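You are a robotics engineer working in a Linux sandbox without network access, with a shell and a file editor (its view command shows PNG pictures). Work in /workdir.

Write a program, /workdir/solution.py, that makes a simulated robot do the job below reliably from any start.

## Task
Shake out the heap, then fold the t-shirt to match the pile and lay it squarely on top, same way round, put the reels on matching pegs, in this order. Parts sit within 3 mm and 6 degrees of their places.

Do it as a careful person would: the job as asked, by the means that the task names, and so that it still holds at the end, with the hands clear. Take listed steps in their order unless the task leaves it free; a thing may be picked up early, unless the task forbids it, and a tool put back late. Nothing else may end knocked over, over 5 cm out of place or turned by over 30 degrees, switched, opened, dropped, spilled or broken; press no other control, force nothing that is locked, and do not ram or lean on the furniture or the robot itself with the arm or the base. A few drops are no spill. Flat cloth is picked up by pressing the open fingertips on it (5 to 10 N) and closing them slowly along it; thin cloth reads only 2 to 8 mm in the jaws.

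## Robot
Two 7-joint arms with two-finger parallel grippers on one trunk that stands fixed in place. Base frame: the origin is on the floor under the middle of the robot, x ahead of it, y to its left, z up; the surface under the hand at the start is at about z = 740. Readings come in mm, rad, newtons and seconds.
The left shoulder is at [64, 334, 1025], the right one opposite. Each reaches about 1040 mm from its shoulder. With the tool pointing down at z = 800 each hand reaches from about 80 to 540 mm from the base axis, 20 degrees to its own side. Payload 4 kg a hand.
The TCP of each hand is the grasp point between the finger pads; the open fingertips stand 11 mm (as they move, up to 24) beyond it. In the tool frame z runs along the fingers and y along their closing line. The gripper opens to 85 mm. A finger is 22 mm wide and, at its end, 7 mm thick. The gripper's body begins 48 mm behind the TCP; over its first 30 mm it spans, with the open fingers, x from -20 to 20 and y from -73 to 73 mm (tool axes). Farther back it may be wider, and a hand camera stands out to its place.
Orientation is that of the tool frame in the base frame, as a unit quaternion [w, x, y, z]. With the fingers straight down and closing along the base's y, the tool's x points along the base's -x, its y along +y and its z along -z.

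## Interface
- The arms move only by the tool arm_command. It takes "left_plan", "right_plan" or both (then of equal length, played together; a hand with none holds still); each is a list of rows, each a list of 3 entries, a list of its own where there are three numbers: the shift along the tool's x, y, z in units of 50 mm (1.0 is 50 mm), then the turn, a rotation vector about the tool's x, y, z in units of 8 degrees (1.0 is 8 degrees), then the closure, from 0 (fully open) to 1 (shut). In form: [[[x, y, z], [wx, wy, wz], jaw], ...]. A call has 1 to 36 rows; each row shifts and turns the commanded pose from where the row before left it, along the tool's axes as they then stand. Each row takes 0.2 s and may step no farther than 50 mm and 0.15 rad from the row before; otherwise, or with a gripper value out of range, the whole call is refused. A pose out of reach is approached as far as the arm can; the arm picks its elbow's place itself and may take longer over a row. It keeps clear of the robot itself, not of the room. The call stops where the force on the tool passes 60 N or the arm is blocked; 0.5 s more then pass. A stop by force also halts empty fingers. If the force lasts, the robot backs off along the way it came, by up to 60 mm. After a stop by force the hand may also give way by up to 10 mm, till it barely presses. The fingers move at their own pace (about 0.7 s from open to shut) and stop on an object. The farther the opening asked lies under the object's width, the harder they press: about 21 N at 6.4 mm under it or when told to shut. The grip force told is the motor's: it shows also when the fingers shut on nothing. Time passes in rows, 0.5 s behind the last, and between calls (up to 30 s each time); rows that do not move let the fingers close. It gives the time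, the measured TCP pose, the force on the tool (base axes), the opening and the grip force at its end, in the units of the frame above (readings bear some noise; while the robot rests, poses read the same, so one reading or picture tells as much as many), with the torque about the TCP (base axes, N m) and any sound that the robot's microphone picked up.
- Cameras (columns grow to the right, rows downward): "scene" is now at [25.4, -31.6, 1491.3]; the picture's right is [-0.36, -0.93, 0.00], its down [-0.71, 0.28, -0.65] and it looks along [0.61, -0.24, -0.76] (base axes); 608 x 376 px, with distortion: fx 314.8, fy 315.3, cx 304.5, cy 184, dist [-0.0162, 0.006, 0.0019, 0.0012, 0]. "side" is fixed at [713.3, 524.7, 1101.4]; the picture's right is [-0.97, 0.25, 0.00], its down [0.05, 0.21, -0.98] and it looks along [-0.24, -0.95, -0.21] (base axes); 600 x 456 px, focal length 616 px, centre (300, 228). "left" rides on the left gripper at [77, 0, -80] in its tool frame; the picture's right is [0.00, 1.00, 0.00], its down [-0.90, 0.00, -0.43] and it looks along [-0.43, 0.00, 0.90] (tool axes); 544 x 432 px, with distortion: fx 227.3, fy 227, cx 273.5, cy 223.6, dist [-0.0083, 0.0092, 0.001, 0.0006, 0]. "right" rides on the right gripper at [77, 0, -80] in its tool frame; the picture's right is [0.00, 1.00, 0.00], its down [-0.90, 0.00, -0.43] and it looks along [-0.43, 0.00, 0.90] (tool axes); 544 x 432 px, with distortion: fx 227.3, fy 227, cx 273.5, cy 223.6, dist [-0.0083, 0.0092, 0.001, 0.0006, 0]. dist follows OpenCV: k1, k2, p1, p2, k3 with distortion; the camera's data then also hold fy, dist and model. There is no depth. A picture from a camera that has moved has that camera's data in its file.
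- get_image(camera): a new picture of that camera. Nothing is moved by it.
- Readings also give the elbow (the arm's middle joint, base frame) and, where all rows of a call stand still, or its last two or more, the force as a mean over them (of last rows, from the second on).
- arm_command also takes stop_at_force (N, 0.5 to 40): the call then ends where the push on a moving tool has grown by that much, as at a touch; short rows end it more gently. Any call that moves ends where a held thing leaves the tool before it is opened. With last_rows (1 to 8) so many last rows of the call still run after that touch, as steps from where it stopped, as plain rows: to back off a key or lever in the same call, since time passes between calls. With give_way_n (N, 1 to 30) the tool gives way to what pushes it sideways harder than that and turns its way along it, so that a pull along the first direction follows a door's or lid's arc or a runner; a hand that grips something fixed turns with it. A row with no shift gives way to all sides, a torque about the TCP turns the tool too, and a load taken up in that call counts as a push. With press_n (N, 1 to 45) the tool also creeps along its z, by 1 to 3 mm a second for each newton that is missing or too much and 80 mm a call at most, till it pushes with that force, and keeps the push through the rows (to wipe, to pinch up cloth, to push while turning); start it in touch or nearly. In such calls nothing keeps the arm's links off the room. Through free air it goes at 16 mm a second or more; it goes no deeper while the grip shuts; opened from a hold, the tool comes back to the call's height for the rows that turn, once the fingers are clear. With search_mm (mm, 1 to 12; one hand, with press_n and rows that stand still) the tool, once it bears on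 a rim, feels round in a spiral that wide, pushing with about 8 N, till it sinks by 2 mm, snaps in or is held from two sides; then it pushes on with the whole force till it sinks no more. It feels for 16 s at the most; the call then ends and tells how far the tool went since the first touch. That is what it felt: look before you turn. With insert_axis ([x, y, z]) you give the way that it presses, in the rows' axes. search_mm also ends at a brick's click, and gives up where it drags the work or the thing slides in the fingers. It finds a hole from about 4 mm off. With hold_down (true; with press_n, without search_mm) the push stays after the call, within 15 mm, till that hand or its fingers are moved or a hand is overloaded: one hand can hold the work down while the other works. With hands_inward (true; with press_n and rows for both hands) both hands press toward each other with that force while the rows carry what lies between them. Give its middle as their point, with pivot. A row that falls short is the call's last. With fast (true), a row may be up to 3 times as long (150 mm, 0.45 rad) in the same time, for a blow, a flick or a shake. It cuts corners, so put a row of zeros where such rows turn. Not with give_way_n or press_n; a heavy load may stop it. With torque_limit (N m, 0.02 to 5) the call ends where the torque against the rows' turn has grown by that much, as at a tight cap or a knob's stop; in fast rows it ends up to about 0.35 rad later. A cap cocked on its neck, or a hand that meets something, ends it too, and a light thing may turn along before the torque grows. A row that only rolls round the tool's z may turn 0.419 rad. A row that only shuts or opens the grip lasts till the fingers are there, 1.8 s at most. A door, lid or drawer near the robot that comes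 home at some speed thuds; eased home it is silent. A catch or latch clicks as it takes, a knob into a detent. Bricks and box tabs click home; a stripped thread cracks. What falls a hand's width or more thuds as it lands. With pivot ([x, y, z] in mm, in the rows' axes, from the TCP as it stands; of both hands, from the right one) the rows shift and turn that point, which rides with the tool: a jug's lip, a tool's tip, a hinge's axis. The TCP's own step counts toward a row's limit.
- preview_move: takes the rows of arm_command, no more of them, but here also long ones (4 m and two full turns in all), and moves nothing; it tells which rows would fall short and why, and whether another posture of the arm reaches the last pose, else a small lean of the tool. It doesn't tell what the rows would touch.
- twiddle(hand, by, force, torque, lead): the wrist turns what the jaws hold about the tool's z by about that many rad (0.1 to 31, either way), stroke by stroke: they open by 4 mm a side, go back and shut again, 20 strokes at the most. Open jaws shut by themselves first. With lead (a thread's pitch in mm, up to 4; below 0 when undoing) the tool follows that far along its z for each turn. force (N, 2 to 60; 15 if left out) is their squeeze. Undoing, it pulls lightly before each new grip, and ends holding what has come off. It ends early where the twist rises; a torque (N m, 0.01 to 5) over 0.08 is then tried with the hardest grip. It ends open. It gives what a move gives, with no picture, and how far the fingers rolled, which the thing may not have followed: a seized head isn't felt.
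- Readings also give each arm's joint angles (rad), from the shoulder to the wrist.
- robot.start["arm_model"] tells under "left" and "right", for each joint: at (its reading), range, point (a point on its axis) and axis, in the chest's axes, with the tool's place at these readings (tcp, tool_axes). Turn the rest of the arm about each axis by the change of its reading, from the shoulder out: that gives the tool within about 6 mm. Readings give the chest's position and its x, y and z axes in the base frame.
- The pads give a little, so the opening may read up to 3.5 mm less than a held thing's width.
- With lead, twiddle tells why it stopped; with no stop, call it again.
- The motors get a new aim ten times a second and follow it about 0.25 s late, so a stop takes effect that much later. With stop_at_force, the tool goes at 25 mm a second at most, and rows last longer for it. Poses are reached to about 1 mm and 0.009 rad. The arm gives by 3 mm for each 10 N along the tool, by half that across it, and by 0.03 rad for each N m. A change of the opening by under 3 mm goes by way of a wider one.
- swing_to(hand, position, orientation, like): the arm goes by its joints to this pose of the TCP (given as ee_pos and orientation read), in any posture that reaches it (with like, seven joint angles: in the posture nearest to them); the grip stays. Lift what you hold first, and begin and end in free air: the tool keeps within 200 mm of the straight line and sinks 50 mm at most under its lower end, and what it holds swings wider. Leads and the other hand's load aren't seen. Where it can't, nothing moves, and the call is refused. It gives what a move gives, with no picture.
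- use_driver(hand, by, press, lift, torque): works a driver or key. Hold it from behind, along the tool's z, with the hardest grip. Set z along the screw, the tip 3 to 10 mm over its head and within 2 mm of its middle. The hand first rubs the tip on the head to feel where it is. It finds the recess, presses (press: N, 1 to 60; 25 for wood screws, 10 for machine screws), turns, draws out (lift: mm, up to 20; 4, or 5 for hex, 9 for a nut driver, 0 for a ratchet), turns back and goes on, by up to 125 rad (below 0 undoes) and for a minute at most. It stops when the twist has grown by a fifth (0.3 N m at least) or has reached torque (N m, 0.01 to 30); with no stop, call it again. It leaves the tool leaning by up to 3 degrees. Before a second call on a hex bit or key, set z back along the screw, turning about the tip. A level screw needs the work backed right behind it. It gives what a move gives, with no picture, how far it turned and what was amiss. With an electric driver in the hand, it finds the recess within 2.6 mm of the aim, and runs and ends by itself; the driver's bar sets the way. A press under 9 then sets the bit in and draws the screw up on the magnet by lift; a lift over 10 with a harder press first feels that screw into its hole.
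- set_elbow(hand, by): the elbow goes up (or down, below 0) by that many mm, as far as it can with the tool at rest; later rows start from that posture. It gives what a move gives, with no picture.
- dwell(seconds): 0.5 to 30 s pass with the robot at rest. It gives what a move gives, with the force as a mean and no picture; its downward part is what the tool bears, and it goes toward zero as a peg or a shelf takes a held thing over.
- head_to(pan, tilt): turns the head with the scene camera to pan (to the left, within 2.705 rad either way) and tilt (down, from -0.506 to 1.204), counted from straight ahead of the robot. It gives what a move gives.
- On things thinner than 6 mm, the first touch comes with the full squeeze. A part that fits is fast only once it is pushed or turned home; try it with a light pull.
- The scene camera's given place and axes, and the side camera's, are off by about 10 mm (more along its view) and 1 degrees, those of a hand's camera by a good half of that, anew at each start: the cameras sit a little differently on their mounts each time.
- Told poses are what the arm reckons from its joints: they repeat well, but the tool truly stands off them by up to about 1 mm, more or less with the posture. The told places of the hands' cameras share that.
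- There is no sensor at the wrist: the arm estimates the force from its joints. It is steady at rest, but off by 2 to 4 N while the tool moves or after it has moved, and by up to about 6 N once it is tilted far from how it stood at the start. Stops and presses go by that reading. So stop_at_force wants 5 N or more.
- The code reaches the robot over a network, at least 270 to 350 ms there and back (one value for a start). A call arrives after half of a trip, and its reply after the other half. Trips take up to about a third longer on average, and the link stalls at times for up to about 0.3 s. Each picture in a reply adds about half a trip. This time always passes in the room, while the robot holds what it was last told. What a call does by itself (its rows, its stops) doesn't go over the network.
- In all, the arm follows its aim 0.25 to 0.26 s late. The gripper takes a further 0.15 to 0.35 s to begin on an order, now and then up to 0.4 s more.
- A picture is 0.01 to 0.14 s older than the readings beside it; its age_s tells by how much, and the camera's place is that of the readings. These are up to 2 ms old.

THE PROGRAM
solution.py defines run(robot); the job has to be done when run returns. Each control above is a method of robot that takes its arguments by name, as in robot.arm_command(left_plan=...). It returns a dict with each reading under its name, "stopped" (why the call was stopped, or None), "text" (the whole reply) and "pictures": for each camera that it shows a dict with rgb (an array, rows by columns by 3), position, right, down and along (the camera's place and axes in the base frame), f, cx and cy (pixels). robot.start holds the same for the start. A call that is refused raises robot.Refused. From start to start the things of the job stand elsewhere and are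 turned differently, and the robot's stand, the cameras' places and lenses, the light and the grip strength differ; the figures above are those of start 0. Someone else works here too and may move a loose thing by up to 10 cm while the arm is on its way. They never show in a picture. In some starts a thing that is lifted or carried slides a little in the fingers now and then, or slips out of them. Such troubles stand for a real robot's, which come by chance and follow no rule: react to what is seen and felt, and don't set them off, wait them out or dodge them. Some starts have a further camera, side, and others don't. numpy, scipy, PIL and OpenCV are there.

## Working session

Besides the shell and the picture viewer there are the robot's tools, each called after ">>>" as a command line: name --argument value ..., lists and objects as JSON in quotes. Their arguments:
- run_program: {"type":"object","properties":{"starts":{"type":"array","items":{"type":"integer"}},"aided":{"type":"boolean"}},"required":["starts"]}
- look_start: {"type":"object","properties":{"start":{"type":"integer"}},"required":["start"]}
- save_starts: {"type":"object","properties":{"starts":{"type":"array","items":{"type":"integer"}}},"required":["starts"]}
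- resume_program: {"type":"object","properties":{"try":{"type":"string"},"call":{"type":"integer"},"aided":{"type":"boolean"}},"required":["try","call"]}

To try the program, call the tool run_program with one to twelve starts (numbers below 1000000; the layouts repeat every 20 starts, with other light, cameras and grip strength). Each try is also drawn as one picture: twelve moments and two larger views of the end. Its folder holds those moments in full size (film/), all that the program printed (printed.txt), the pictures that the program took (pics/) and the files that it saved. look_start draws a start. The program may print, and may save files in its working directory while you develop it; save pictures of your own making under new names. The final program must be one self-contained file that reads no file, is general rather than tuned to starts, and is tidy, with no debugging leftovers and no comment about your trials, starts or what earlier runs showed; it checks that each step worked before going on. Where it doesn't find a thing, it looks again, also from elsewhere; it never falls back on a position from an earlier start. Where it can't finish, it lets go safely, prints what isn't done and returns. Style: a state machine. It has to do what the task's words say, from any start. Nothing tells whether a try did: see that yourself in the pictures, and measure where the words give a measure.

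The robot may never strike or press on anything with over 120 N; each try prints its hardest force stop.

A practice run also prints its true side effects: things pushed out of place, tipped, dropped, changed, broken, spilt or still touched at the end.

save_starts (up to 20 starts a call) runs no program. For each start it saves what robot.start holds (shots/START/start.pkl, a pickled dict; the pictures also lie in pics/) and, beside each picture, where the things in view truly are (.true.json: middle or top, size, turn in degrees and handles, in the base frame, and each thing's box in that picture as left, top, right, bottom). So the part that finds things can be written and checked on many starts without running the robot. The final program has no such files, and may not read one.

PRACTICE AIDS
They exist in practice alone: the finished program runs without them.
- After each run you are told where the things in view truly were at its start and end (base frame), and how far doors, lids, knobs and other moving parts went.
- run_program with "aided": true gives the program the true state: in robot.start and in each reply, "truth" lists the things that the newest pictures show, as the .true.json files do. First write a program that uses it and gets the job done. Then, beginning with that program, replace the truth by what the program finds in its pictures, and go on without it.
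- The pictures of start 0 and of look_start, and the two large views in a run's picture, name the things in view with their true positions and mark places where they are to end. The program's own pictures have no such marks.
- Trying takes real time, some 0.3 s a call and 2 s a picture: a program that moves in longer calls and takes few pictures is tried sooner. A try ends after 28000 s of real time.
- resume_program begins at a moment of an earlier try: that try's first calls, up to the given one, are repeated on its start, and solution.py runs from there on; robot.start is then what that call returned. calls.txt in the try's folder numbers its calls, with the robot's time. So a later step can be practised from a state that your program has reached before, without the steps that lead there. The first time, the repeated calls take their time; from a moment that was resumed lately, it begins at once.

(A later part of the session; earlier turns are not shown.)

```bash
cd /workdir; wc -l src/*.py dev/*.py; cat src/a_motion.py
```

```text
   316 src/a_motion.py
   275 src/b_vision.py
   162 src/c_cloth.py
    44 src/d_eyes.py
   361 src/e_shirt.py
   274 src/f_reels.py
   162 src/g_job.py
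     8 dev/P.py
    14 dev/an12.py
    14 dev/calib_all.py
     9 dev/crop.py
    56 dev/exp10.py
    73 dev/exp11.py
    35 dev/exp12.py
    29 dev/exp13.py
    26 dev/exp14.py
   130 dev/exp8.py
    14 dev/exp9.py
    22 dev/fake.py
    39 dev/hooks.py
   156 dev/lib.py
    16 dev/m.py
    17 dev/mont.py
    19 dev/ov.py
    14 dev/q.py
    23 dev/show.py
    20 dev/t.py
     8 dev/tmp.py
     9 dev/tmp2.py
  2345 total
import functools
import itertools

import cv2
import numpy as np
from scipy.ndimage import binary_fill_holes, map_coordinates, maximum_filter1d
from scipy.optimize import least_squares
from scipy.spatial import cKDTree
from scipy.spatial.transform import Rotation

# Millimetres and degrees in the base frame, unless said otherwise.
LEFT, RIGHT = "left", "right"
HANDS, OTHER = (LEFT, RIGHT), {LEFT: RIGHT, RIGHT: LEFT}
TABLE = 740.0
SHOULDER = {LEFT: np.array([60.0, 330.0, 1025.0]), RIGHT: np.array([60.0, -330.0, 1025.0])}
UPPER_ARM, FOREARM, WRIST_TO_TIP = 421.0, 314.0, 334.0
TCP_TO_TIP = 24.3
FULL_OPENING = 85.0
REST = {LEFT: (440.0, 470.0, 960.0), RIGHT: (450.0, -450.0, 960.0)}
WALL_Y = -670.0
# The arms keep off the table's cluttered left end: beyond these x and y, and below these z.
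CLUTTER = np.array([(440.0, 530.0, TABLE + 110), (660.0, 515.0, TABLE + 280)])
HOVER = 115.0
TOOL_DOWN = Rotation.from_euler("x", 180, degrees=True)

# Balls (x, y, z from the fingertips in tool axes, radius) that cover a hand.
HAND_BALLS = np.array([
    (0, 14, -20, 16), (0, -14, -20, 16), (0, 34, -68, 26), (0, -34, -68, 26), (0, 26, -108, 38),
    (0, -26, -108, 38), (0, 0, -160, 48), (77, 0, -122, 40), (-35, 0, -175, 40), (55, 0, -190, 42),
    (0, 0, -225, 48), (0, 0, -280, 50), (0, 0, -334, 56)], float)
TRUNK_BALLS = np.array([(0, 0, z, 125) for z in (800, 920, 1040, 1160, 1280, 1400, 1500)], float)

# Paces as (mm, rad) for each row.
GENTLE, BRISK, FAST = (48.0, 0.145), (80.0, 0.26), (130.0, 0.40)


class Setback(Exception):
    """A step did not have its effect."""


def vec(*values):
    return np.hstack(values).astype(float)


def unit(v):
    return v / (np.linalg.norm(v, axis=-1, keepdims=True) + 1e-9)


def length(v):
    return np.linalg.norm(v, axis=-1)


def bearing(v):
    return np.degrees(np.arctan2(v[..., 1], v[..., 0]))


def towards(angle):
    a = np.radians(angle)
    return np.stack([np.cos(a), np.sin(a)], -1)


def wrap(angle, period=360.0):
    return (angle + period / 2) % period - period / 2


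def turned(points, angle):
    c, s = towards(angle)
    return np.asarray(points, float) @ np.array([[c, s], [-s, c]])


# ---------------------------------------------------------------------------------------------
# Arms. A pose is (x, y, z, lean x, lean y, yaw): the place of the shut fingertips, how far and
# which way the fingers point off the vertical, and the side that the hand's camera is on.
# ---------------------------------------------------------------------------------------------

def rotation_of(pose):
    a = np.radians(pose[..., 3:])
    swing = np.stack([a[..., 1], -a[..., 0], 0 * a[..., 0]], -1)
    return Rotation.from_rotvec(swing) * Rotation.from_rotvec(a[..., 2:] * [0, 0, 1]) * TOOL_DOWN


def arm_bearing(hand, pose):
    return bearing(pose[..., :3] - WRIST_TO_TIP * rotation_of(pose).apply([0, 0, 1]) - SHOULDER[hand])


def unwound(hand, pose):
    """The same pose with its yaw counted the way the wrist's roll joint reaches it."""
    middle = arm_bearing(hand, pose)
    return vec(pose[:5], middle + wrap(pose[5] - middle))


def tip_rise(opening):
    """How far the fingertips draw back when they open this wide."""
    return 56 * (1 - np.sqrt(1 - (max(opening / 2 - 6.2, 0) / 56) ** 2))


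def arm_shape(hand, poses):
    """For each pose, the balls that cover the arm and a cost that grows near the arm's limits."""
    axes = rotation_of(poses).as_matrix()
    centres = poses[:, None, :3] + np.einsum("nij,kj->nki", axes, HAND_BALLS[:, :3])
    wrist, shoulder = centres[:, -1], SHOULDER[hand]
    span = length(wrist - shoulder)
    along = unit(wrist - shoulder)
    upward = unit(vec(0, 0, 1) - along * along[:, 2:])
    run = np.clip((span ** 2 + UPPER_ARM ** 2 - FOREARM ** 2) / (2 * span), -UPPER_ARM, UPPER_ARM)
    elbow = shoulder + along * run[:, None] + upward * np.sqrt(UPPER_ARM ** 2 - run ** 2)[:, None]
    links = [wrist + (elbow - wrist) * t for t in (0.25, 0.5, 0.75, 1)] + [(elbow + shoulder) / 2]
    radii = vec(HAND_BALLS[:, 3], np.full(len(links), 54))
    centres = np.concatenate([centres, np.stack(links, 1)], 1)
    balls = np.concatenate([centres, np.broadcast_to(radii[:, None], centres.shape[:2] + (1,))], -1)

    bend = np.degrees(np.arccos(np.clip(np.sum(unit(wrist - elbow) * axes[:, :, 2], -1), -1, 1)))
    roll = np.abs(poses[:, 5] - bearing(along))
    elbow_ahead = np.sum((elbow - shoulder)[:, :2] * unit(along[:, :2]), -1)
    lowest, rightmost = ((balls[:, 4:, k] - balls[:, 4:, 3]).min(1) for k in (2, 1))
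    off_clutter = np.min([length(np.maximum((corner - centres) * (1, 1, -1), 0)) - radii for corner in CLUTTER], (0, 2))
    excess = [(20 - off_clutter) / 4, (span - 708) / 2, (320 - span) / 8, (bend - 104) / 2, (roll - 140) / 4, (100 - elbow_ahead) / 25,
              (TABLE + 35 - lowest) / 3, (WALL_Y - rightmost) / 3, (15 - clearance(balls, TRUNK_BALLS)) / 6]
    return balls, sum(np.maximum(e, 0) ** 2 for e in excess)


def joint_angles(hand, pose):
    """The posture with the elbow up that reaches this pose (rad); the right arm mirrors the left."""
    rotation = rotation_of(pose)
    wrist = pose[:3] - WRIST_TO_TIP * rotation.apply([0, 0, 1]) - SHOULDER[hand]
    elbow = np.arccos(np.clip((wrist @ wrist - UPPER_ARM ** 2 - FOREARM ** 2) / (2 * UPPER_ARM * FOREARM), -1, 1))
    pan = np.arctan2(wrist[1], wrist[0])
    lift = np.arctan2(length(wrist[:2]), wrist[2]) - np.arctan2(FOREARM * np.sin(elbow),
                                                                UPPER_ARM + FOREARM * np.cos(elbow))
    forearm = Rotation.from_euler("ZY", [pan, lift + elbow])
    twist, bend, roll = (forearm.inv() * rotation * Rotation.from_euler("z", np.pi)).as_euler("ZYZ")
    if abs(twist) > 2.0:
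        twist, bend, roll = wrap(twist + np.pi, 2 * np.pi), -bend, wrap(roll + np.pi, 2 * np.pi)
    side = 1 if hand == LEFT else -1
    return [float(q) for q in (-side * pan, lift, 0, elbow, side * twist, bend, side * roll)]


def clearance(balls, others):
    gaps = length(balls[:, :, None, :3] - others[:, :3]) - balls[:, :, None, 3] - others[:, 3]
    return gaps.min((1, 2))


FREE_LEANS = np.vstack([np.zeros((1, 2))] + [
    tilt * towards(np.arange(0, 360, 20.0)) for tilt in (7, 14, 21, 28, 36, 44, 52, 62, 74)])


def settle(aims, level=False, before=None, beside=None):
    """Leans the aimed poses as little as reach and the room between the arms allow.

    With level, one fingertip is not readily raised over the other. beside is the pose of a hand that
    stays where it is. Returns the poses and their cost."""
    options = {}
    for hand, aim in aims.items():
        leans = np.vstack([aim[3:5], FREE_LEANS, np.arange(-56, 57, 4.0)[:, None] * towards(aim[5])])
        poses = np.tile(aim, (len(leans), 1))
        poses[:, 3:5] = leans
        balls, cost = arm_shape(hand, poses)
        cost += (length(leans - aim[3:5]) / 20) ** 2 + level * ((leans - aim[3:5]) @ towards(aim[5] + 90) / 4) ** 2
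        if before:
            cost += (length(leans - before[hand][3:5]) / 40) ** 2
        options[hand] = poses, balls, cost
    for hand, pose in (beside or {}).items():
        options[hand] = pose[None], arm_shape(hand, pose[None])[0], np.zeros(1)
    picks = {hand: np.argmin(option[2]) for hand, option in options.items()}
    crowding = 0.0
    if len(options) == 2:
        for hand, other in [HANDS, HANDS[::-1]] * 2:
            gap = clearance(options[hand][1], options[other][1][picks[other]])
            crowded = (np.maximum(40 - gap, 0) / 12) ** 2 + (np.maximum(15 - gap, 0) / 3) ** 2
            picks[hand] = np.argmin(options[hand][2] + crowded)
            crowding = crowded[picks[hand]]
    poses = {hand: options[hand][0][picks[hand]] for hand in aims}
    return poses, crowding + sum(options[hand][2][picks[hand]] for hand in aims)


def reach_for(hand, place, yaw=None, lean=(0, 0), beside=None):
    """A pose of one hand at this place; the camera faces outward unless a yaw is given."""
    place = np.asarray(place, float)
    aim = vec(place, lean, bearing(place - SHOULDER[hand]) if yaw is None else yaw)
    return settle({hand: unwound(hand, aim)}, beside=beside)[0][hand]


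def vantage(hand, target, distance, yaws=None, lean=(0, 0), beside=None):
    """A pose that points the fingers at the target from this far, so the hand's camera has it in view."""
    outward = bearing(target - SHOULDER[hand])
    yaws = outward + np.arange(-120, 121, 30) if yaws is None else yaws
    poses = np.array([vec(target, tilt, outward + wrap(yaw - outward))
                      for tilt in np.vstack([lean, FREE_LEANS]) for yaw in yaws])
    poses[:, :3] -= distance * rotation_of(poses).apply([0, 0, 1])
    balls, cost = arm_shape(hand, poses)
    cost += (length(poses[:, 3:5] - lean) / 15) ** 2 + ((poses[:, 5] - outward) / 200) ** 2
    for other, pose in (beside or {}).items():
        cost += (np.maximum(50 - clearance(balls, arm_shape(other, pose[None])[0][0]), 0) / 6) ** 2
    return poses[np.argmin(cost)]


def plan_grips(paths, closings, hands=None, level=True):
    """Chooses a hand and a yaw for each path; returns the poses along the paths and their cost.

    A path's rows are poses whose yaw counts from the grip, which closes along the given bearing."""
    plans = []
    for order in [hands] if hands else itertools.permutations(HANDS, len(paths)):
        for sides in itertools.product((90, -90), repeat=len(paths)):
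            yaws = [unwound(hand, vec(path[0][:5], closing + side))[5]
                    for hand, path, closing, side in zip(order, paths, closings, sides)]
            stops, total = [], 0.0
            for row in zip(*paths):
                aims = {hand: pose + vec(0, 0, 0, 0, 0, yaw) for hand, pose, yaw in zip(order, row, yaws)}
                poses, cost = settle(aims, level and not stops, stops[-1] if stops else None)
                stops.append(poses)
                total += cost
            plans.append((stops, total + raised(stops[0])[1] + raised(stops[-1])[1]))
    return min(plans, key=lambda plan: plan[1])


def shifted(poses, *shift):
    return {hand: pose + vec(*shift, 0, 0, 0) for hand, pose in poses.items()}


def raised(poses):
    """Poses above these, in free air, and their cost."""
    return settle(shifted(poses, 0, 0, HOVER))


class Arms:
    """Moves the hands through poses and keeps the latest readings."""

    def __init__(self, robot):
        self.robot = robot
        self.readings = robot.start
        self.opening = {h: 0.0 if self.width(h) < 12 else self.width(h) for h in HANDS}

    def width(self, hand):
        return self.readings[hand + "_grip_width"]

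    def force(self, hand):
        return np.array(self.readings[hand + "_contact_force"], float)

    def rotation(self, hand):
        w, x, y, z = self.readings[hand + "_orientation"]
        return Rotation.from_quat([x, y, z, w])

    def pose(self, hand):
        rotation = self.rotation(hand)
        fingers = rotation.apply([0, 0, 1])
        lean = unit(fingers[:2]) * np.degrees(np.arctan2(length(fingers[:2]), -fingers[2]))
        twist = TOOL_DOWN * rotation_of(vec(0, 0, 0, lean, 0)).inv() * rotation
        tip = self.readings[hand + "_ee_pos"] + TCP_TO_TIP * fingers
        return unwound(hand, vec(tip, lean, bearing(twist.apply([1, 0, 0]))))

    def poses(self, hands=HANDS):
        return {hand: self.pose(hand) for hand in hands}

    def move(self, *stops, pace=GENTLE, **options):
        """Goes through the stops and returns why it ended early, if it did.

        A stop maps hands to poses. It may also hold "open" (mm, for the hands that it names),
        "rows" (the least number of rows) and its own "pace"."""
        hands = [h for h in HANDS if any(h in stop for stop in stops)]
        last, plans = self.poses(hands), {hand: [] for hand in hands}
        for stop in stops:
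            goal = {h: last[h] if stop.get(h) is None else unwound(h, stop[h]) for h in hands}
            self.opening.update({h: stop["open"] for h in hands if h in stop and "open" in stop})
            for count in itertools.count(stop.get("rows", 1)):
                steps = {h: self._steps(last[h], goal[h], count) for h in hands}
                step, turn = stop.get("pace", pace)
                if all(length(s).max() <= step and length(t).max() <= turn for s, t in steps.values()):
                    break
            for hand, (shifts, turns) in steps.items():
                closure = float(np.clip(1 - self.opening[hand] / FULL_OPENING, 0, 1))
                plans[hand] += [[(s / 50).tolist(), (np.degrees(t) / 8).tolist(), closure]
                                for s, t in zip(shifts, turns)]
            last = goal
        if any(stop.get("pace", pace)[0] > GENTLE[0] for stop in stops):
            options["fast"] = True
        for first in range(0, len(plans[hands[0]]), 36):
            rows = {hand + "_plan": plan[first:first + 36] for hand, plan in plans.items()}
            self.readings = self.robot.arm_command(**rows, **options)
            if self.readings["stopped"]:
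                return self.readings["stopped"]
        if any(length(self.pose(h)[:3] - last[h][:3]) > 15 for h in hands) and "press_n" not in options:
            return "a hand fell short of its aim"
        return None

    @staticmethod
    def _steps(start, goal, count):
        poses = np.linspace(start, goal, count + 1)
        rotations = rotation_of(poses)
        tcp = poses[:, :3] - TCP_TO_TIP * rotations.apply([0, 0, 1])
        back = rotations[:-1].inv()
        return back.apply(np.diff(tcp, axis=0)), (back * rotations[1:]).as_rotvec()

    def travel(self, hand, pose):
        """Takes a hand through free air to a pose, where the arm then stands with its elbow up."""
        rotation = rotation_of(pose)
        x, y, z, w = rotation.as_quat().tolist()
        tcp = pose[:3] - TCP_TO_TIP * rotation.apply([0, 0, 1])
        try:
            self.readings = self.robot.swing_to(hand=hand, position=tcp.tolist(), orientation=[w, x, y, z],
                                                like=joint_angles(hand, pose))
        except self.robot.Refused:
            self.move({hand: pose}, pace=BRISK)
        return length(self.pose(hand)[:3] - pose[:3]) < 10

    def rest(self, *hands):
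        for hand in hands:
            pose = reach_for(hand, REST[hand])
            if length(self.pose(hand)[:3] - pose[:3]) > 20 and not self.travel(hand, pose):
                self.travel(OTHER[hand], reach_for(OTHER[hand], REST[OTHER[hand]]))
                self.travel(hand, pose)

    def set_opening(self, hands, opening):
        self.move({**dict.fromkeys(hands), "open": opening})

    def turn_head(self, pan, tilt):
        self.readings = self.robot.head_to(pan=pan, tilt=tilt)
```

```bash
cd /workdir; cat src/e_shirt.py
```

```text
# ---------------------------------------------------------------------------------------------
# Spreading, folding and stacking the shirt
# ---------------------------------------------------------------------------------------------

TIP_OPENING, TIP_DEPTH = 42.0, 30.0
EDGE_OPENING, EDGE_DEPTH = 38.0, 23.0
HEM_GAP, WIDEST_GAP = 260.0, 435.0
SIDE_CREASE = ((110.0, 95.0), (SHIRT_LENGTH, 82.0))
HEM_LANDING = 24.0
PACKET_OPENING, PACKET_DEPTH = 60.0, 40.0


def lay_down(end, heading, hang, drag):
    """Places through which a hand lays hanging cloth out behind it."""
    run = towards(heading) * (hang + drag)
    return [vec(end - run, TABLE + hang + 25), vec(end - 0.66 * run, TABLE + 0.66 * hang),
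            vec(end - 0.33 * run, TABLE + 0.3 * hang), vec(end - 25 * unit(run), TABLE + 22), vec(end, TABLE + 10)]


def fold_over(held, landing, rise, lean):
    """Poses that turn an edge over in an arc, leaning at last so that it drops flat."""
    middle, half = (held + landing) / 2, (held - landing) / 2
    return [vec(middle + half * np.cos(np.pi * t), TABLE + 4 + 0.8 * length(half) * np.sin(np.pi * t) + rise * t,
                unit(half) * lean * t, 0) for t in (0.22, 0.44, 0.66, 0.86, 1.0)]


class ShirtWork:
    """Knows the pile and the shirt as last seen, and handles the shirt with both hands."""

    def __init__(self, arms, eyes):
        self.arms, self.eyes = arms, eyes
        self.pile = self.frame = self.outline = self.hem = self.expected = None
        self.held = []
        self.front_up = False
        self.lane = 0.0

    # Looking

    def find_pile_and_heap(self):
        for pan in (0.1, 0.6, -0.5):
            self.arms.turn_head(pan, 0.87)
            places = [middle_of(o) for o in cloth_outlines(self.eyes.view("scene"), PILE_TOP)]
            for place in sorted(places, key=lambda p: length(p - SHOULDER[LEFT][:2])):
                if self.measure_pile(place):
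                    others = [p for p in places if p is not place]
                    self.lane = np.clip(self.pile.place(PILE_LENGTH / 2, 0)[1] - 360, -100, -50)
                    self.expected = others[0] if others else vec(500, self.lane)
                    self.arms.turn_head(-0.12, 0.85)
                    return
        raise Setback("the pile was not found")

    def view_of_pile(self, place):
        """A view that has the whole pile in it and the pile's outline, or None."""
        self.arms.rest(LEFT)
        for _ in range(3):
            outward = bearing(place - SHOULDER[RIGHT][:2])
            view = self.eyes.look(RIGHT, vec(place - 30 * towards(outward), PILE_TOP), 280, yaws=[outward],
                                  lean=15 * towards(outward))
            outlines = cloth_outlines(view, PILE_TOP - 13)
            if not outlines:
                return None
            outline = min(outlines, key=lambda o: length(middle_of(o) - place))
            if in_full_view(view, outline, PILE_TOP - 13):
                return view, outline
            place = middle_of(outline)
        return None

    def measure_pile(self, place):
        seen = self.view_of_pile(place)
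        if seen:
            frame, misfit = folded_frame(seen[1])
            if misfit < 3.8:
                self.pile = frame
                return True
        return False

    def look_at_shirt(self, distance=390, z=CLOTH_LEVEL):
        self.arms.rest(LEFT)
        place, others = self.expected, [vec(500, self.lane), vec(350, 200), vec(650, 150), vec(400, -350)]
        seen = None
        for _ in range(6):
            view = self.eyes.look(RIGHT, vec(place, TABLE), distance, yaws=[0])
            outlines = cloth_outlines(view, z, self.pile)
            if outlines:
                outline = min(outlines, key=lambda o: length(o - self.expected).min() - np.sqrt(area(o)))
                seen = view, outline
                if in_full_view(view, outline, z) or length(middle_of(outline) - place) < 12:
                    break
                place = middle_of(outline)
            elif others:
                place = others.pop(0)
        if seen is None:
            raise Setback("the shirt was not found")
        self.outline, self.front_up = seen[1], shows_print(seen[0])
        self.expected = middle_of(self.outline)

    def survey(self):
        """Looks at the shirt, for its hem and for whether it lies ready to be folded."""
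        self.look_at_shirt()
        stretched = len(self.held) == 2 and length(self.held[0] - self.held[1]) > HEM_WIDTH + 20
        self.hem = find_hem(self.outline, np.mean(self.held, 0) if stretched else None)
        self.frame = None if self.hem is None or self.front_up else flat_frame(self.outline, self.hem)
        if self.frame and (abs(self.frame.angle) > 15 or length(self.frame.origin - (290, self.lane)) > 70):
            self.frame = None

    def lowest_tip(self):
        """The corner that hung lowest when the shirt was last held, or else the one that sticks out most."""
        if not self.held or any(length(self.outline - place).min() > 60 for place in self.held):
            return farthest(self.outline, self.outline.mean(0))
        if len(self.held) == 1:
            return farthest(self.outline, self.held[0])
        line = Frame(self.held[0], bearing(self.held[1] - self.held[0]))
        return self.outline[np.argmax(np.abs(line.local(self.outline)[:, 1]))]

    # Gripping

    def pinch(self, poses, opening, top=5.0, base=TABLE):
        """Sets the open fingertips on the cloth and closes them along it."""
        arms = self.arms
        poses = {hand: vec(pose[:2], base, pose[3:]) for hand, pose in poses.items()}
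        sinks = {hand: abs(rotation_of(pose).apply([0, 1, 0])[2]) * opening / 2 for hand, pose in poses.items()}
        if RIGHT not in poses:
            arms.rest(RIGHT)
        for hand, above in sorted(raised(poses)[0].items(), reverse=True):
            if not arms.travel(hand, above):
                raise Setback("a hand cannot get to the shirt")
        hover = {hand: pose + vec(0, 0, max(top, 2 * sinks[hand]) + 10 - sinks[hand], 0, 0, 0)
                 for hand, pose in poses.items()}
        if arms.move({**hover, "open": opening, "rows": 4}):
            raise Setback("a hand was stopped above the shirt")
        for hand, pose in poses.items():
            arms.move({hand: pose + vec(0, 0, sinks[hand] - 6, 0, 0, 0), "rows": 3}, stop_at_force=6)
        touching = shifted(arms.poses(poses), 0, 0, 1)
        shares = np.linspace(0.2, 1, 5) if max(sinks.values()) > 4 else [1]
        arms.move(*[{**{hand: pose - vec(0, 0, share * sinks[hand], 0, 0, 0) for hand, pose in touching.items()},
                     "open": opening * (1 - share)} for share in shares], dict.fromkeys(poses))

    def release(self, hands, opening, sweeps=None):
        """Opens the fingers and draws them off the cloth, along the sweeps or else straight back."""
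        poses = self.arms.poses(hands)
        self.held = [pose[:2] for pose in poses.values()]
        backs = sweeps or {hand: -36 * rotation_of(pose).apply([0, 0, 1]) for hand, pose in poses.items()}
        clear = {hand: pose + vec(backs[hand], 0, 0, 0) for hand, pose in poses.items()}
        self.arms.set_opening(hands, opening)
        self.arms.move({**clear, "rows": 3}, shifted(clear, 0, 0, 30), raised(clear)[0])

    def carry(self, *stops, pace=GENTLE):
        stopped = self.arms.move(*stops, pace=pace)
        if stopped:
            raise Setback("the hands were stopped with the shirt: " + stopped)

    def shake(self, hands):
        poses = self.arms.poses(hands)
        self.carry(*[shifted(poses, 0, 0, dip) for dip in (-100, -100, 0, 0, -100, -100, 0)], pace=FAST)

    def tip_grip(self, tip, inward=None):
        """Where the fingers come down on a corner, and the bearing that they close along."""
        inward = inward_at(self.outline, tip) if inward is None else inward
        return tip + inward * (TIP_DEPTH - TIP_OPENING / 2), bearing(inward)

    # Spreading

    def hanging_path(self, place, closing):
        """Poses of the left hand that lift the shirt from this place and lay it down drawn out."""
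        top, end = vec(630, self.lane - 170, TABLE + 490), vec(310, self.lane + 130, TABLE + 25)
        turn = wrap(bearing(top - end) - closing)
        path = [vec(place, TABLE, 0, 0, 0), vec(place, TABLE + 190, 0, 0, 0)]
        path += [vec(top[:2] + (end - top)[:2] * t, top[2] + (end - top)[2] * min(1, t / 0.9), 0, 0, turn)
                 for t in (0, 0.3, 0.6, 0.9, 1)]
        return plan_grips([path], [closing], [LEFT])[0]

    def shake_from_one_hand(self, stops):
        self.carry(*stops[1:3], pace=BRISK)
        self.shake([LEFT])
        self.carry(*stops[3:])
        start, end = stops[2][LEFT][:2], stops[-1][LEFT][:2]
        self.release([LEFT], 60, {LEFT: vec(25 * unit(end - start), 5)})
        self.expected = (start + end) / 2

    def shake_by_top(self, base=TABLE):
        """Shakes the shirt out by its topmost cloth, so that one of its corners comes to hang alone."""
        arms = self.arms
        centre, sides, angle = cv2.minAreaRect(self.outline.astype(np.float32))
        stops = self.hanging_path(vec(centre), angle + 90 * (sides[0] > sides[1]))
        arms.rest(RIGHT)
        if not arms.travel(LEFT, shifted(stops[0], 0, 0, 190)[LEFT]):
            raise Setback("the hand cannot get to the heap")
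        for height in (36, 20, 8):
            arms.move({**shifted(stops[0], 0, 0, base - TABLE + 80), "open": FULL_OPENING, "rows": 4})
            arms.move(shifted(stops[0], 0, 0, base - TABLE + height), stop_at_force=10)
            arms.set_opening([LEFT], 0)
            if arms.width(LEFT) > 1:
                break
        self.shake_from_one_hand(stops)

    def shake_by_one_tip(self, tip):
        stops = self.hanging_path(*self.tip_grip(tip))
        self.pinch(stops[0], TIP_OPENING, top=25)
        self.shake_from_one_hand(stops)

    def pair_paths(self, places, middles, heading, gap, turns):
        """Paths that lift two grips, left first, and take them side by side through these middles."""
        first = wrap(bearing(places[0] - places[1]) - 90)
        half = vec((np.mean(places, 0) + middles[0][:2]) / 2, (TABLE + 130 + middles[0][2]) / 2)
        paths = []
        for place, side, turn in zip(places, (90, -90), turns):
            beside = (gap + length(places[0] - places[1])) / 4 * towards((first + heading) / 2 + side)
            paths.append([vec(place, TABLE, 0, 0, 0), vec(place, TABLE + 130, 0, 0, 0),
                          vec(half + vec(beside, 0), 0, 0, turn / 2)]
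                         + [vec(m + vec(gap / 2 * towards(heading + side), 0), 0, 0, turn) for m in middles])
        return paths

    def lay_from_pair(self, stops, heading):
        self.carry(*stops)
        poses = self.arms.poses()
        middle = np.mean([pose[:2] for pose in poses.values()], 0)
        self.release(HANDS, 40, {hand: vec(25 * unit(towards(heading) + 0.6 * unit(pose[:2] - middle)), 4)
                                 for hand, pose in poses.items()})
        self.expected = middle - 170 * towards(heading)

    def shake_by_two_tips(self, tips):
        """Stretches the shirt between two corners, shakes it and lays it out."""
        gap = min(1.03 * length(tips[0] - tips[1]), WIDEST_GAP)
        middles = [vec(560, self.lane, TABLE + 320)] + lay_down(vec(330, self.lane), 180, 290, 40)
        plans = []
        for pair in (tips, tips[::-1]):
            places, closings = zip(*map(self.tip_grip, pair))
            turn = -wrap(bearing(pair[0] - pair[1]) - 90)
            if abs(turn) < 115:
                plans.append(plan_grips(self.pair_paths(places, middles, 0, gap, (turn, turn)), closings, HANDS))
        stops, _ = min(plans, key=lambda plan: plan[1])
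        self.pinch(stops[0], TIP_OPENING, top=15)
        self.carry(*stops[1:4], pace=BRISK)
        self.shake(HANDS)
        self.lay_from_pair(stops[4:], 180)

    def hang_by_hem(self, shaking):
        """Lifts the shirt by its hem and lays it front down: along x if it can, else sideways."""
        edge = unit(self.hem[1] - self.hem[0])
        grips = [self.tip_grip(corner, unit(turned(edge, 90) + way * edge)) for corner, way in zip(self.hem, (1, -1))]
        angle = wrap(bearing(edge) - 90)
        overturned = abs(angle) > (65 if self.front_up else 115)
        places, closings = zip(*(grips if overturned else grips[::-1]))
        turn = -wrap(bearing(places[0] - places[1]) - 90)
        turns = turn + overturned * vec(90, -90)
        middles = [vec(430, self.lane, TABLE + 410)] + lay_down(vec(675, self.lane), 0, 360, 55)
        stops, _ = plan_grips(self.pair_paths(places, middles, 0, HEM_GAP, turns), closings, HANDS)
        self.pinch(stops[0], TIP_OPENING, top=12)
        self.carry(*stops[1:4], pace=BRISK)
        if shaking:
            self.shake(HANDS)
        if not shows_print(self.eyes.view("scene")):
            self.lay_from_pair(stops[4:], 0)
            return
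        middles = [vec(460, self.lane - 110, TABLE + 410)] + lay_down(vec(470, self.lane + 160), 90, 360, 10)
        stops = stops[3:4]
        for middle, heading in zip(middles, [-45] + [-90] * 5):
            aims = {}
            for hand, closing, turn, side in zip(HANDS, closings, turns, (90, -90)):
                squared = wrap(-closing - turn, 180) * heading / -90
                aims[hand] = vec(middle + vec(HEM_GAP / 2 * towards(heading + side), 0), 0, 0,
                                 stops[0][hand][5] + heading + squared)
            stops.append(settle(aims, before=stops[-1])[0])
        self.lay_from_pair(stops[1:], 90)

    # Folding

    def fold_side(self, side):
        """Folds a sleeve and the strip below it onto the back; side is the sign of their u."""
        frame = self.frame
        d, out = (frame.local(self.outline) * (1, side)).T

        def edge(at):
            return min(out[np.abs(d - k) < 3].max(initial=0) for k in (at - 9, at, at + 9))

        sleeve_d = max(range(80, 150, 3), key=lambda at: edge(at) - 0.2 * abs(at - 105))
        hem_d = d[(out > 90) & (out < 135)].max() - 17
        ends = [frame.place(at, side * u) for at, u in SIDE_CREASE]
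        crease = Frame(ends[0], bearing(ends[1] - ends[0]))
        paths = []
        for at in (sleeve_d, hem_d):
            held = frame.place(at, side * (edge(at) - EDGE_DEPTH))
            landing = crease.place(*crease.local(held) * (1, -1))
            paths.append([vec(held + side * frame.across * EDGE_OPENING / 2, TABLE, 0, 0, 0)]
                         + fold_over(held, landing, 14 if side > 0 else 18, 35))
        stops, _ = plan_grips(paths, [frame.angle + 90] * 2)
        self.pinch(stops[0], EDGE_OPENING, top=12)
        self.carry(*[{**stop, "rows": 2} for stop in stops[1:]])
        self.release(HANDS, 26)

        unmoved = frame.local(self.outline)[out < 55][::3]
        self.look_at_shirt(330)
        self.frame, gaps = fit_frame(self.outline, unmoved, frame)
        reach = (self.frame.local(self.outline)[:, 1] * side).max()
        if np.median(gaps) > 4 or not 68 < reach < 104:
            raise Setback("a side of the shirt did not fold in")

    def fold_across(self):
        """Folds the hem up to the shoulders, which leaves the collar underneath."""
        frame = self.frame
        d, u = frame.local(self.outline).T
        band = u[(d > SHIRT_LENGTH - 45) & (d < SHIRT_LENGTH - 10)]
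        middle, half = (band.max() + band.min()) / 2, max(54, np.ptp(band) / 2 - 19)
        paths = []
        for at in (half, -half):
            held = frame.place(d[np.abs(u - middle - at) < 12].max() - 30, middle + at)
            paths.append([vec(held + 20 * frame.along, TABLE, 0, 0, 0)]
                         + fold_over(held, frame.place(HEM_LANDING + 30, at), 26, 35))
        stops, _ = plan_grips(paths, [frame.angle] * 2, HANDS)
        self.pinch(stops[0], 40, top=20)
        self.carry(*[{**stop, "rows": 2} for stop in stops[1:]])
        self.release(HANDS, 28)
        self.expected = frame.place(PILE_LENGTH / 2, 0)

    def measure_packet(self):
        self.look_at_shirt(260, TABLE + 10)
        self.frame, misfit = folded_frame(self.outline, [self.frame.angle])
        size = np.ptp(self.frame.local(self.outline), axis=0)
        if misfit > 4 or np.abs(size - (PILE_LENGTH + 4, PILE_WIDTH + 6)).max() > 18:
            raise Setback("the folded shirt does not match the pile")

    # Stacking

    def stack(self, drape=22, sweep=40):
        """Lifts the folded shirt by its fold and draws it, collar up, over the pile's collar end onto the pile."""
        frame, pile = self.frame, self.pile
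        d, u = frame.local(self.outline).T
        band = u[(d > d.max() - 50) & (d < d.max() - 15)]
        middle, half = (band.max() + band.min()) / 2, np.ptp(band) / 2 - 18
        turn = wrap(pile.angle - frame.angle + 180)
        inward, outward = -frame.along, -pile.along
        paths = []
        for at in (middle + half, middle - half):
            hang = d[np.abs(u - at) < 12].max() - PACKET_DEPTH
            held = frame.place(hang, at)
            goal = pile.place(hang + 7 + (PILE_LENGTH - d.max()) / 2, -1.03 * at)
            path = [vec(held - inward * (PACKET_OPENING / 2 - 2), TABLE, inward * 16, 0)]
            path += [vec(held + inward * run, z, inward * lean, 0)
                     for run, z, lean in ((8, TABLE + 75, 12), (80, TABLE + 160, 0), (100, PILE_TOP + 200, 0))]
            path += [vec(goal + outward * run, PILE_TOP + rise, outward * lean, turn) for run, rise, lean in
                     ((168 + drape, 200, 0), (168 + drape, 170 - drape, 5), (104, 114, 15), (40, 56, 28), (0, 16, 35))]
            paths.append(path)
        stops, _ = plan_grips(paths, [frame.angle] * 2, HANDS)
        self.pinch(stops[0], PACKET_OPENING, top=30)
        self.carry(*[{**stop, "rows": 12 if k == 3 else 3} for k, stop in enumerate(stops[1:])])
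        self.release(HANDS, 30, dict.fromkeys(HANDS, vec(pile.along * sweep, 2)))

    def press(self, places, closing, opening, base, hands=None):
        """Presses the cloth flat at these places with the fingertips."""
        arms = self.arms
        poses = plan_grips([[vec(place, base, 0, 0, 0)] for place in places], [closing] * len(places), hands)[0][0]
        above = raised(poses)[0]
        for hand in sorted(poses, reverse=True):
            if length(arms.pose(hand) - above[hand]) > 70:
                arms.travel(hand, above[hand])
        arms.move({**shifted(poses, 0, 0, 45), "open": opening, "rows": 4})
        for hand, pose in poses.items():
            arms.move({hand: pose, "rows": 3}, stop_at_force=5)
        arms.move({**shifted(poses, 0, 0, 45), "rows": 3}, above)
```

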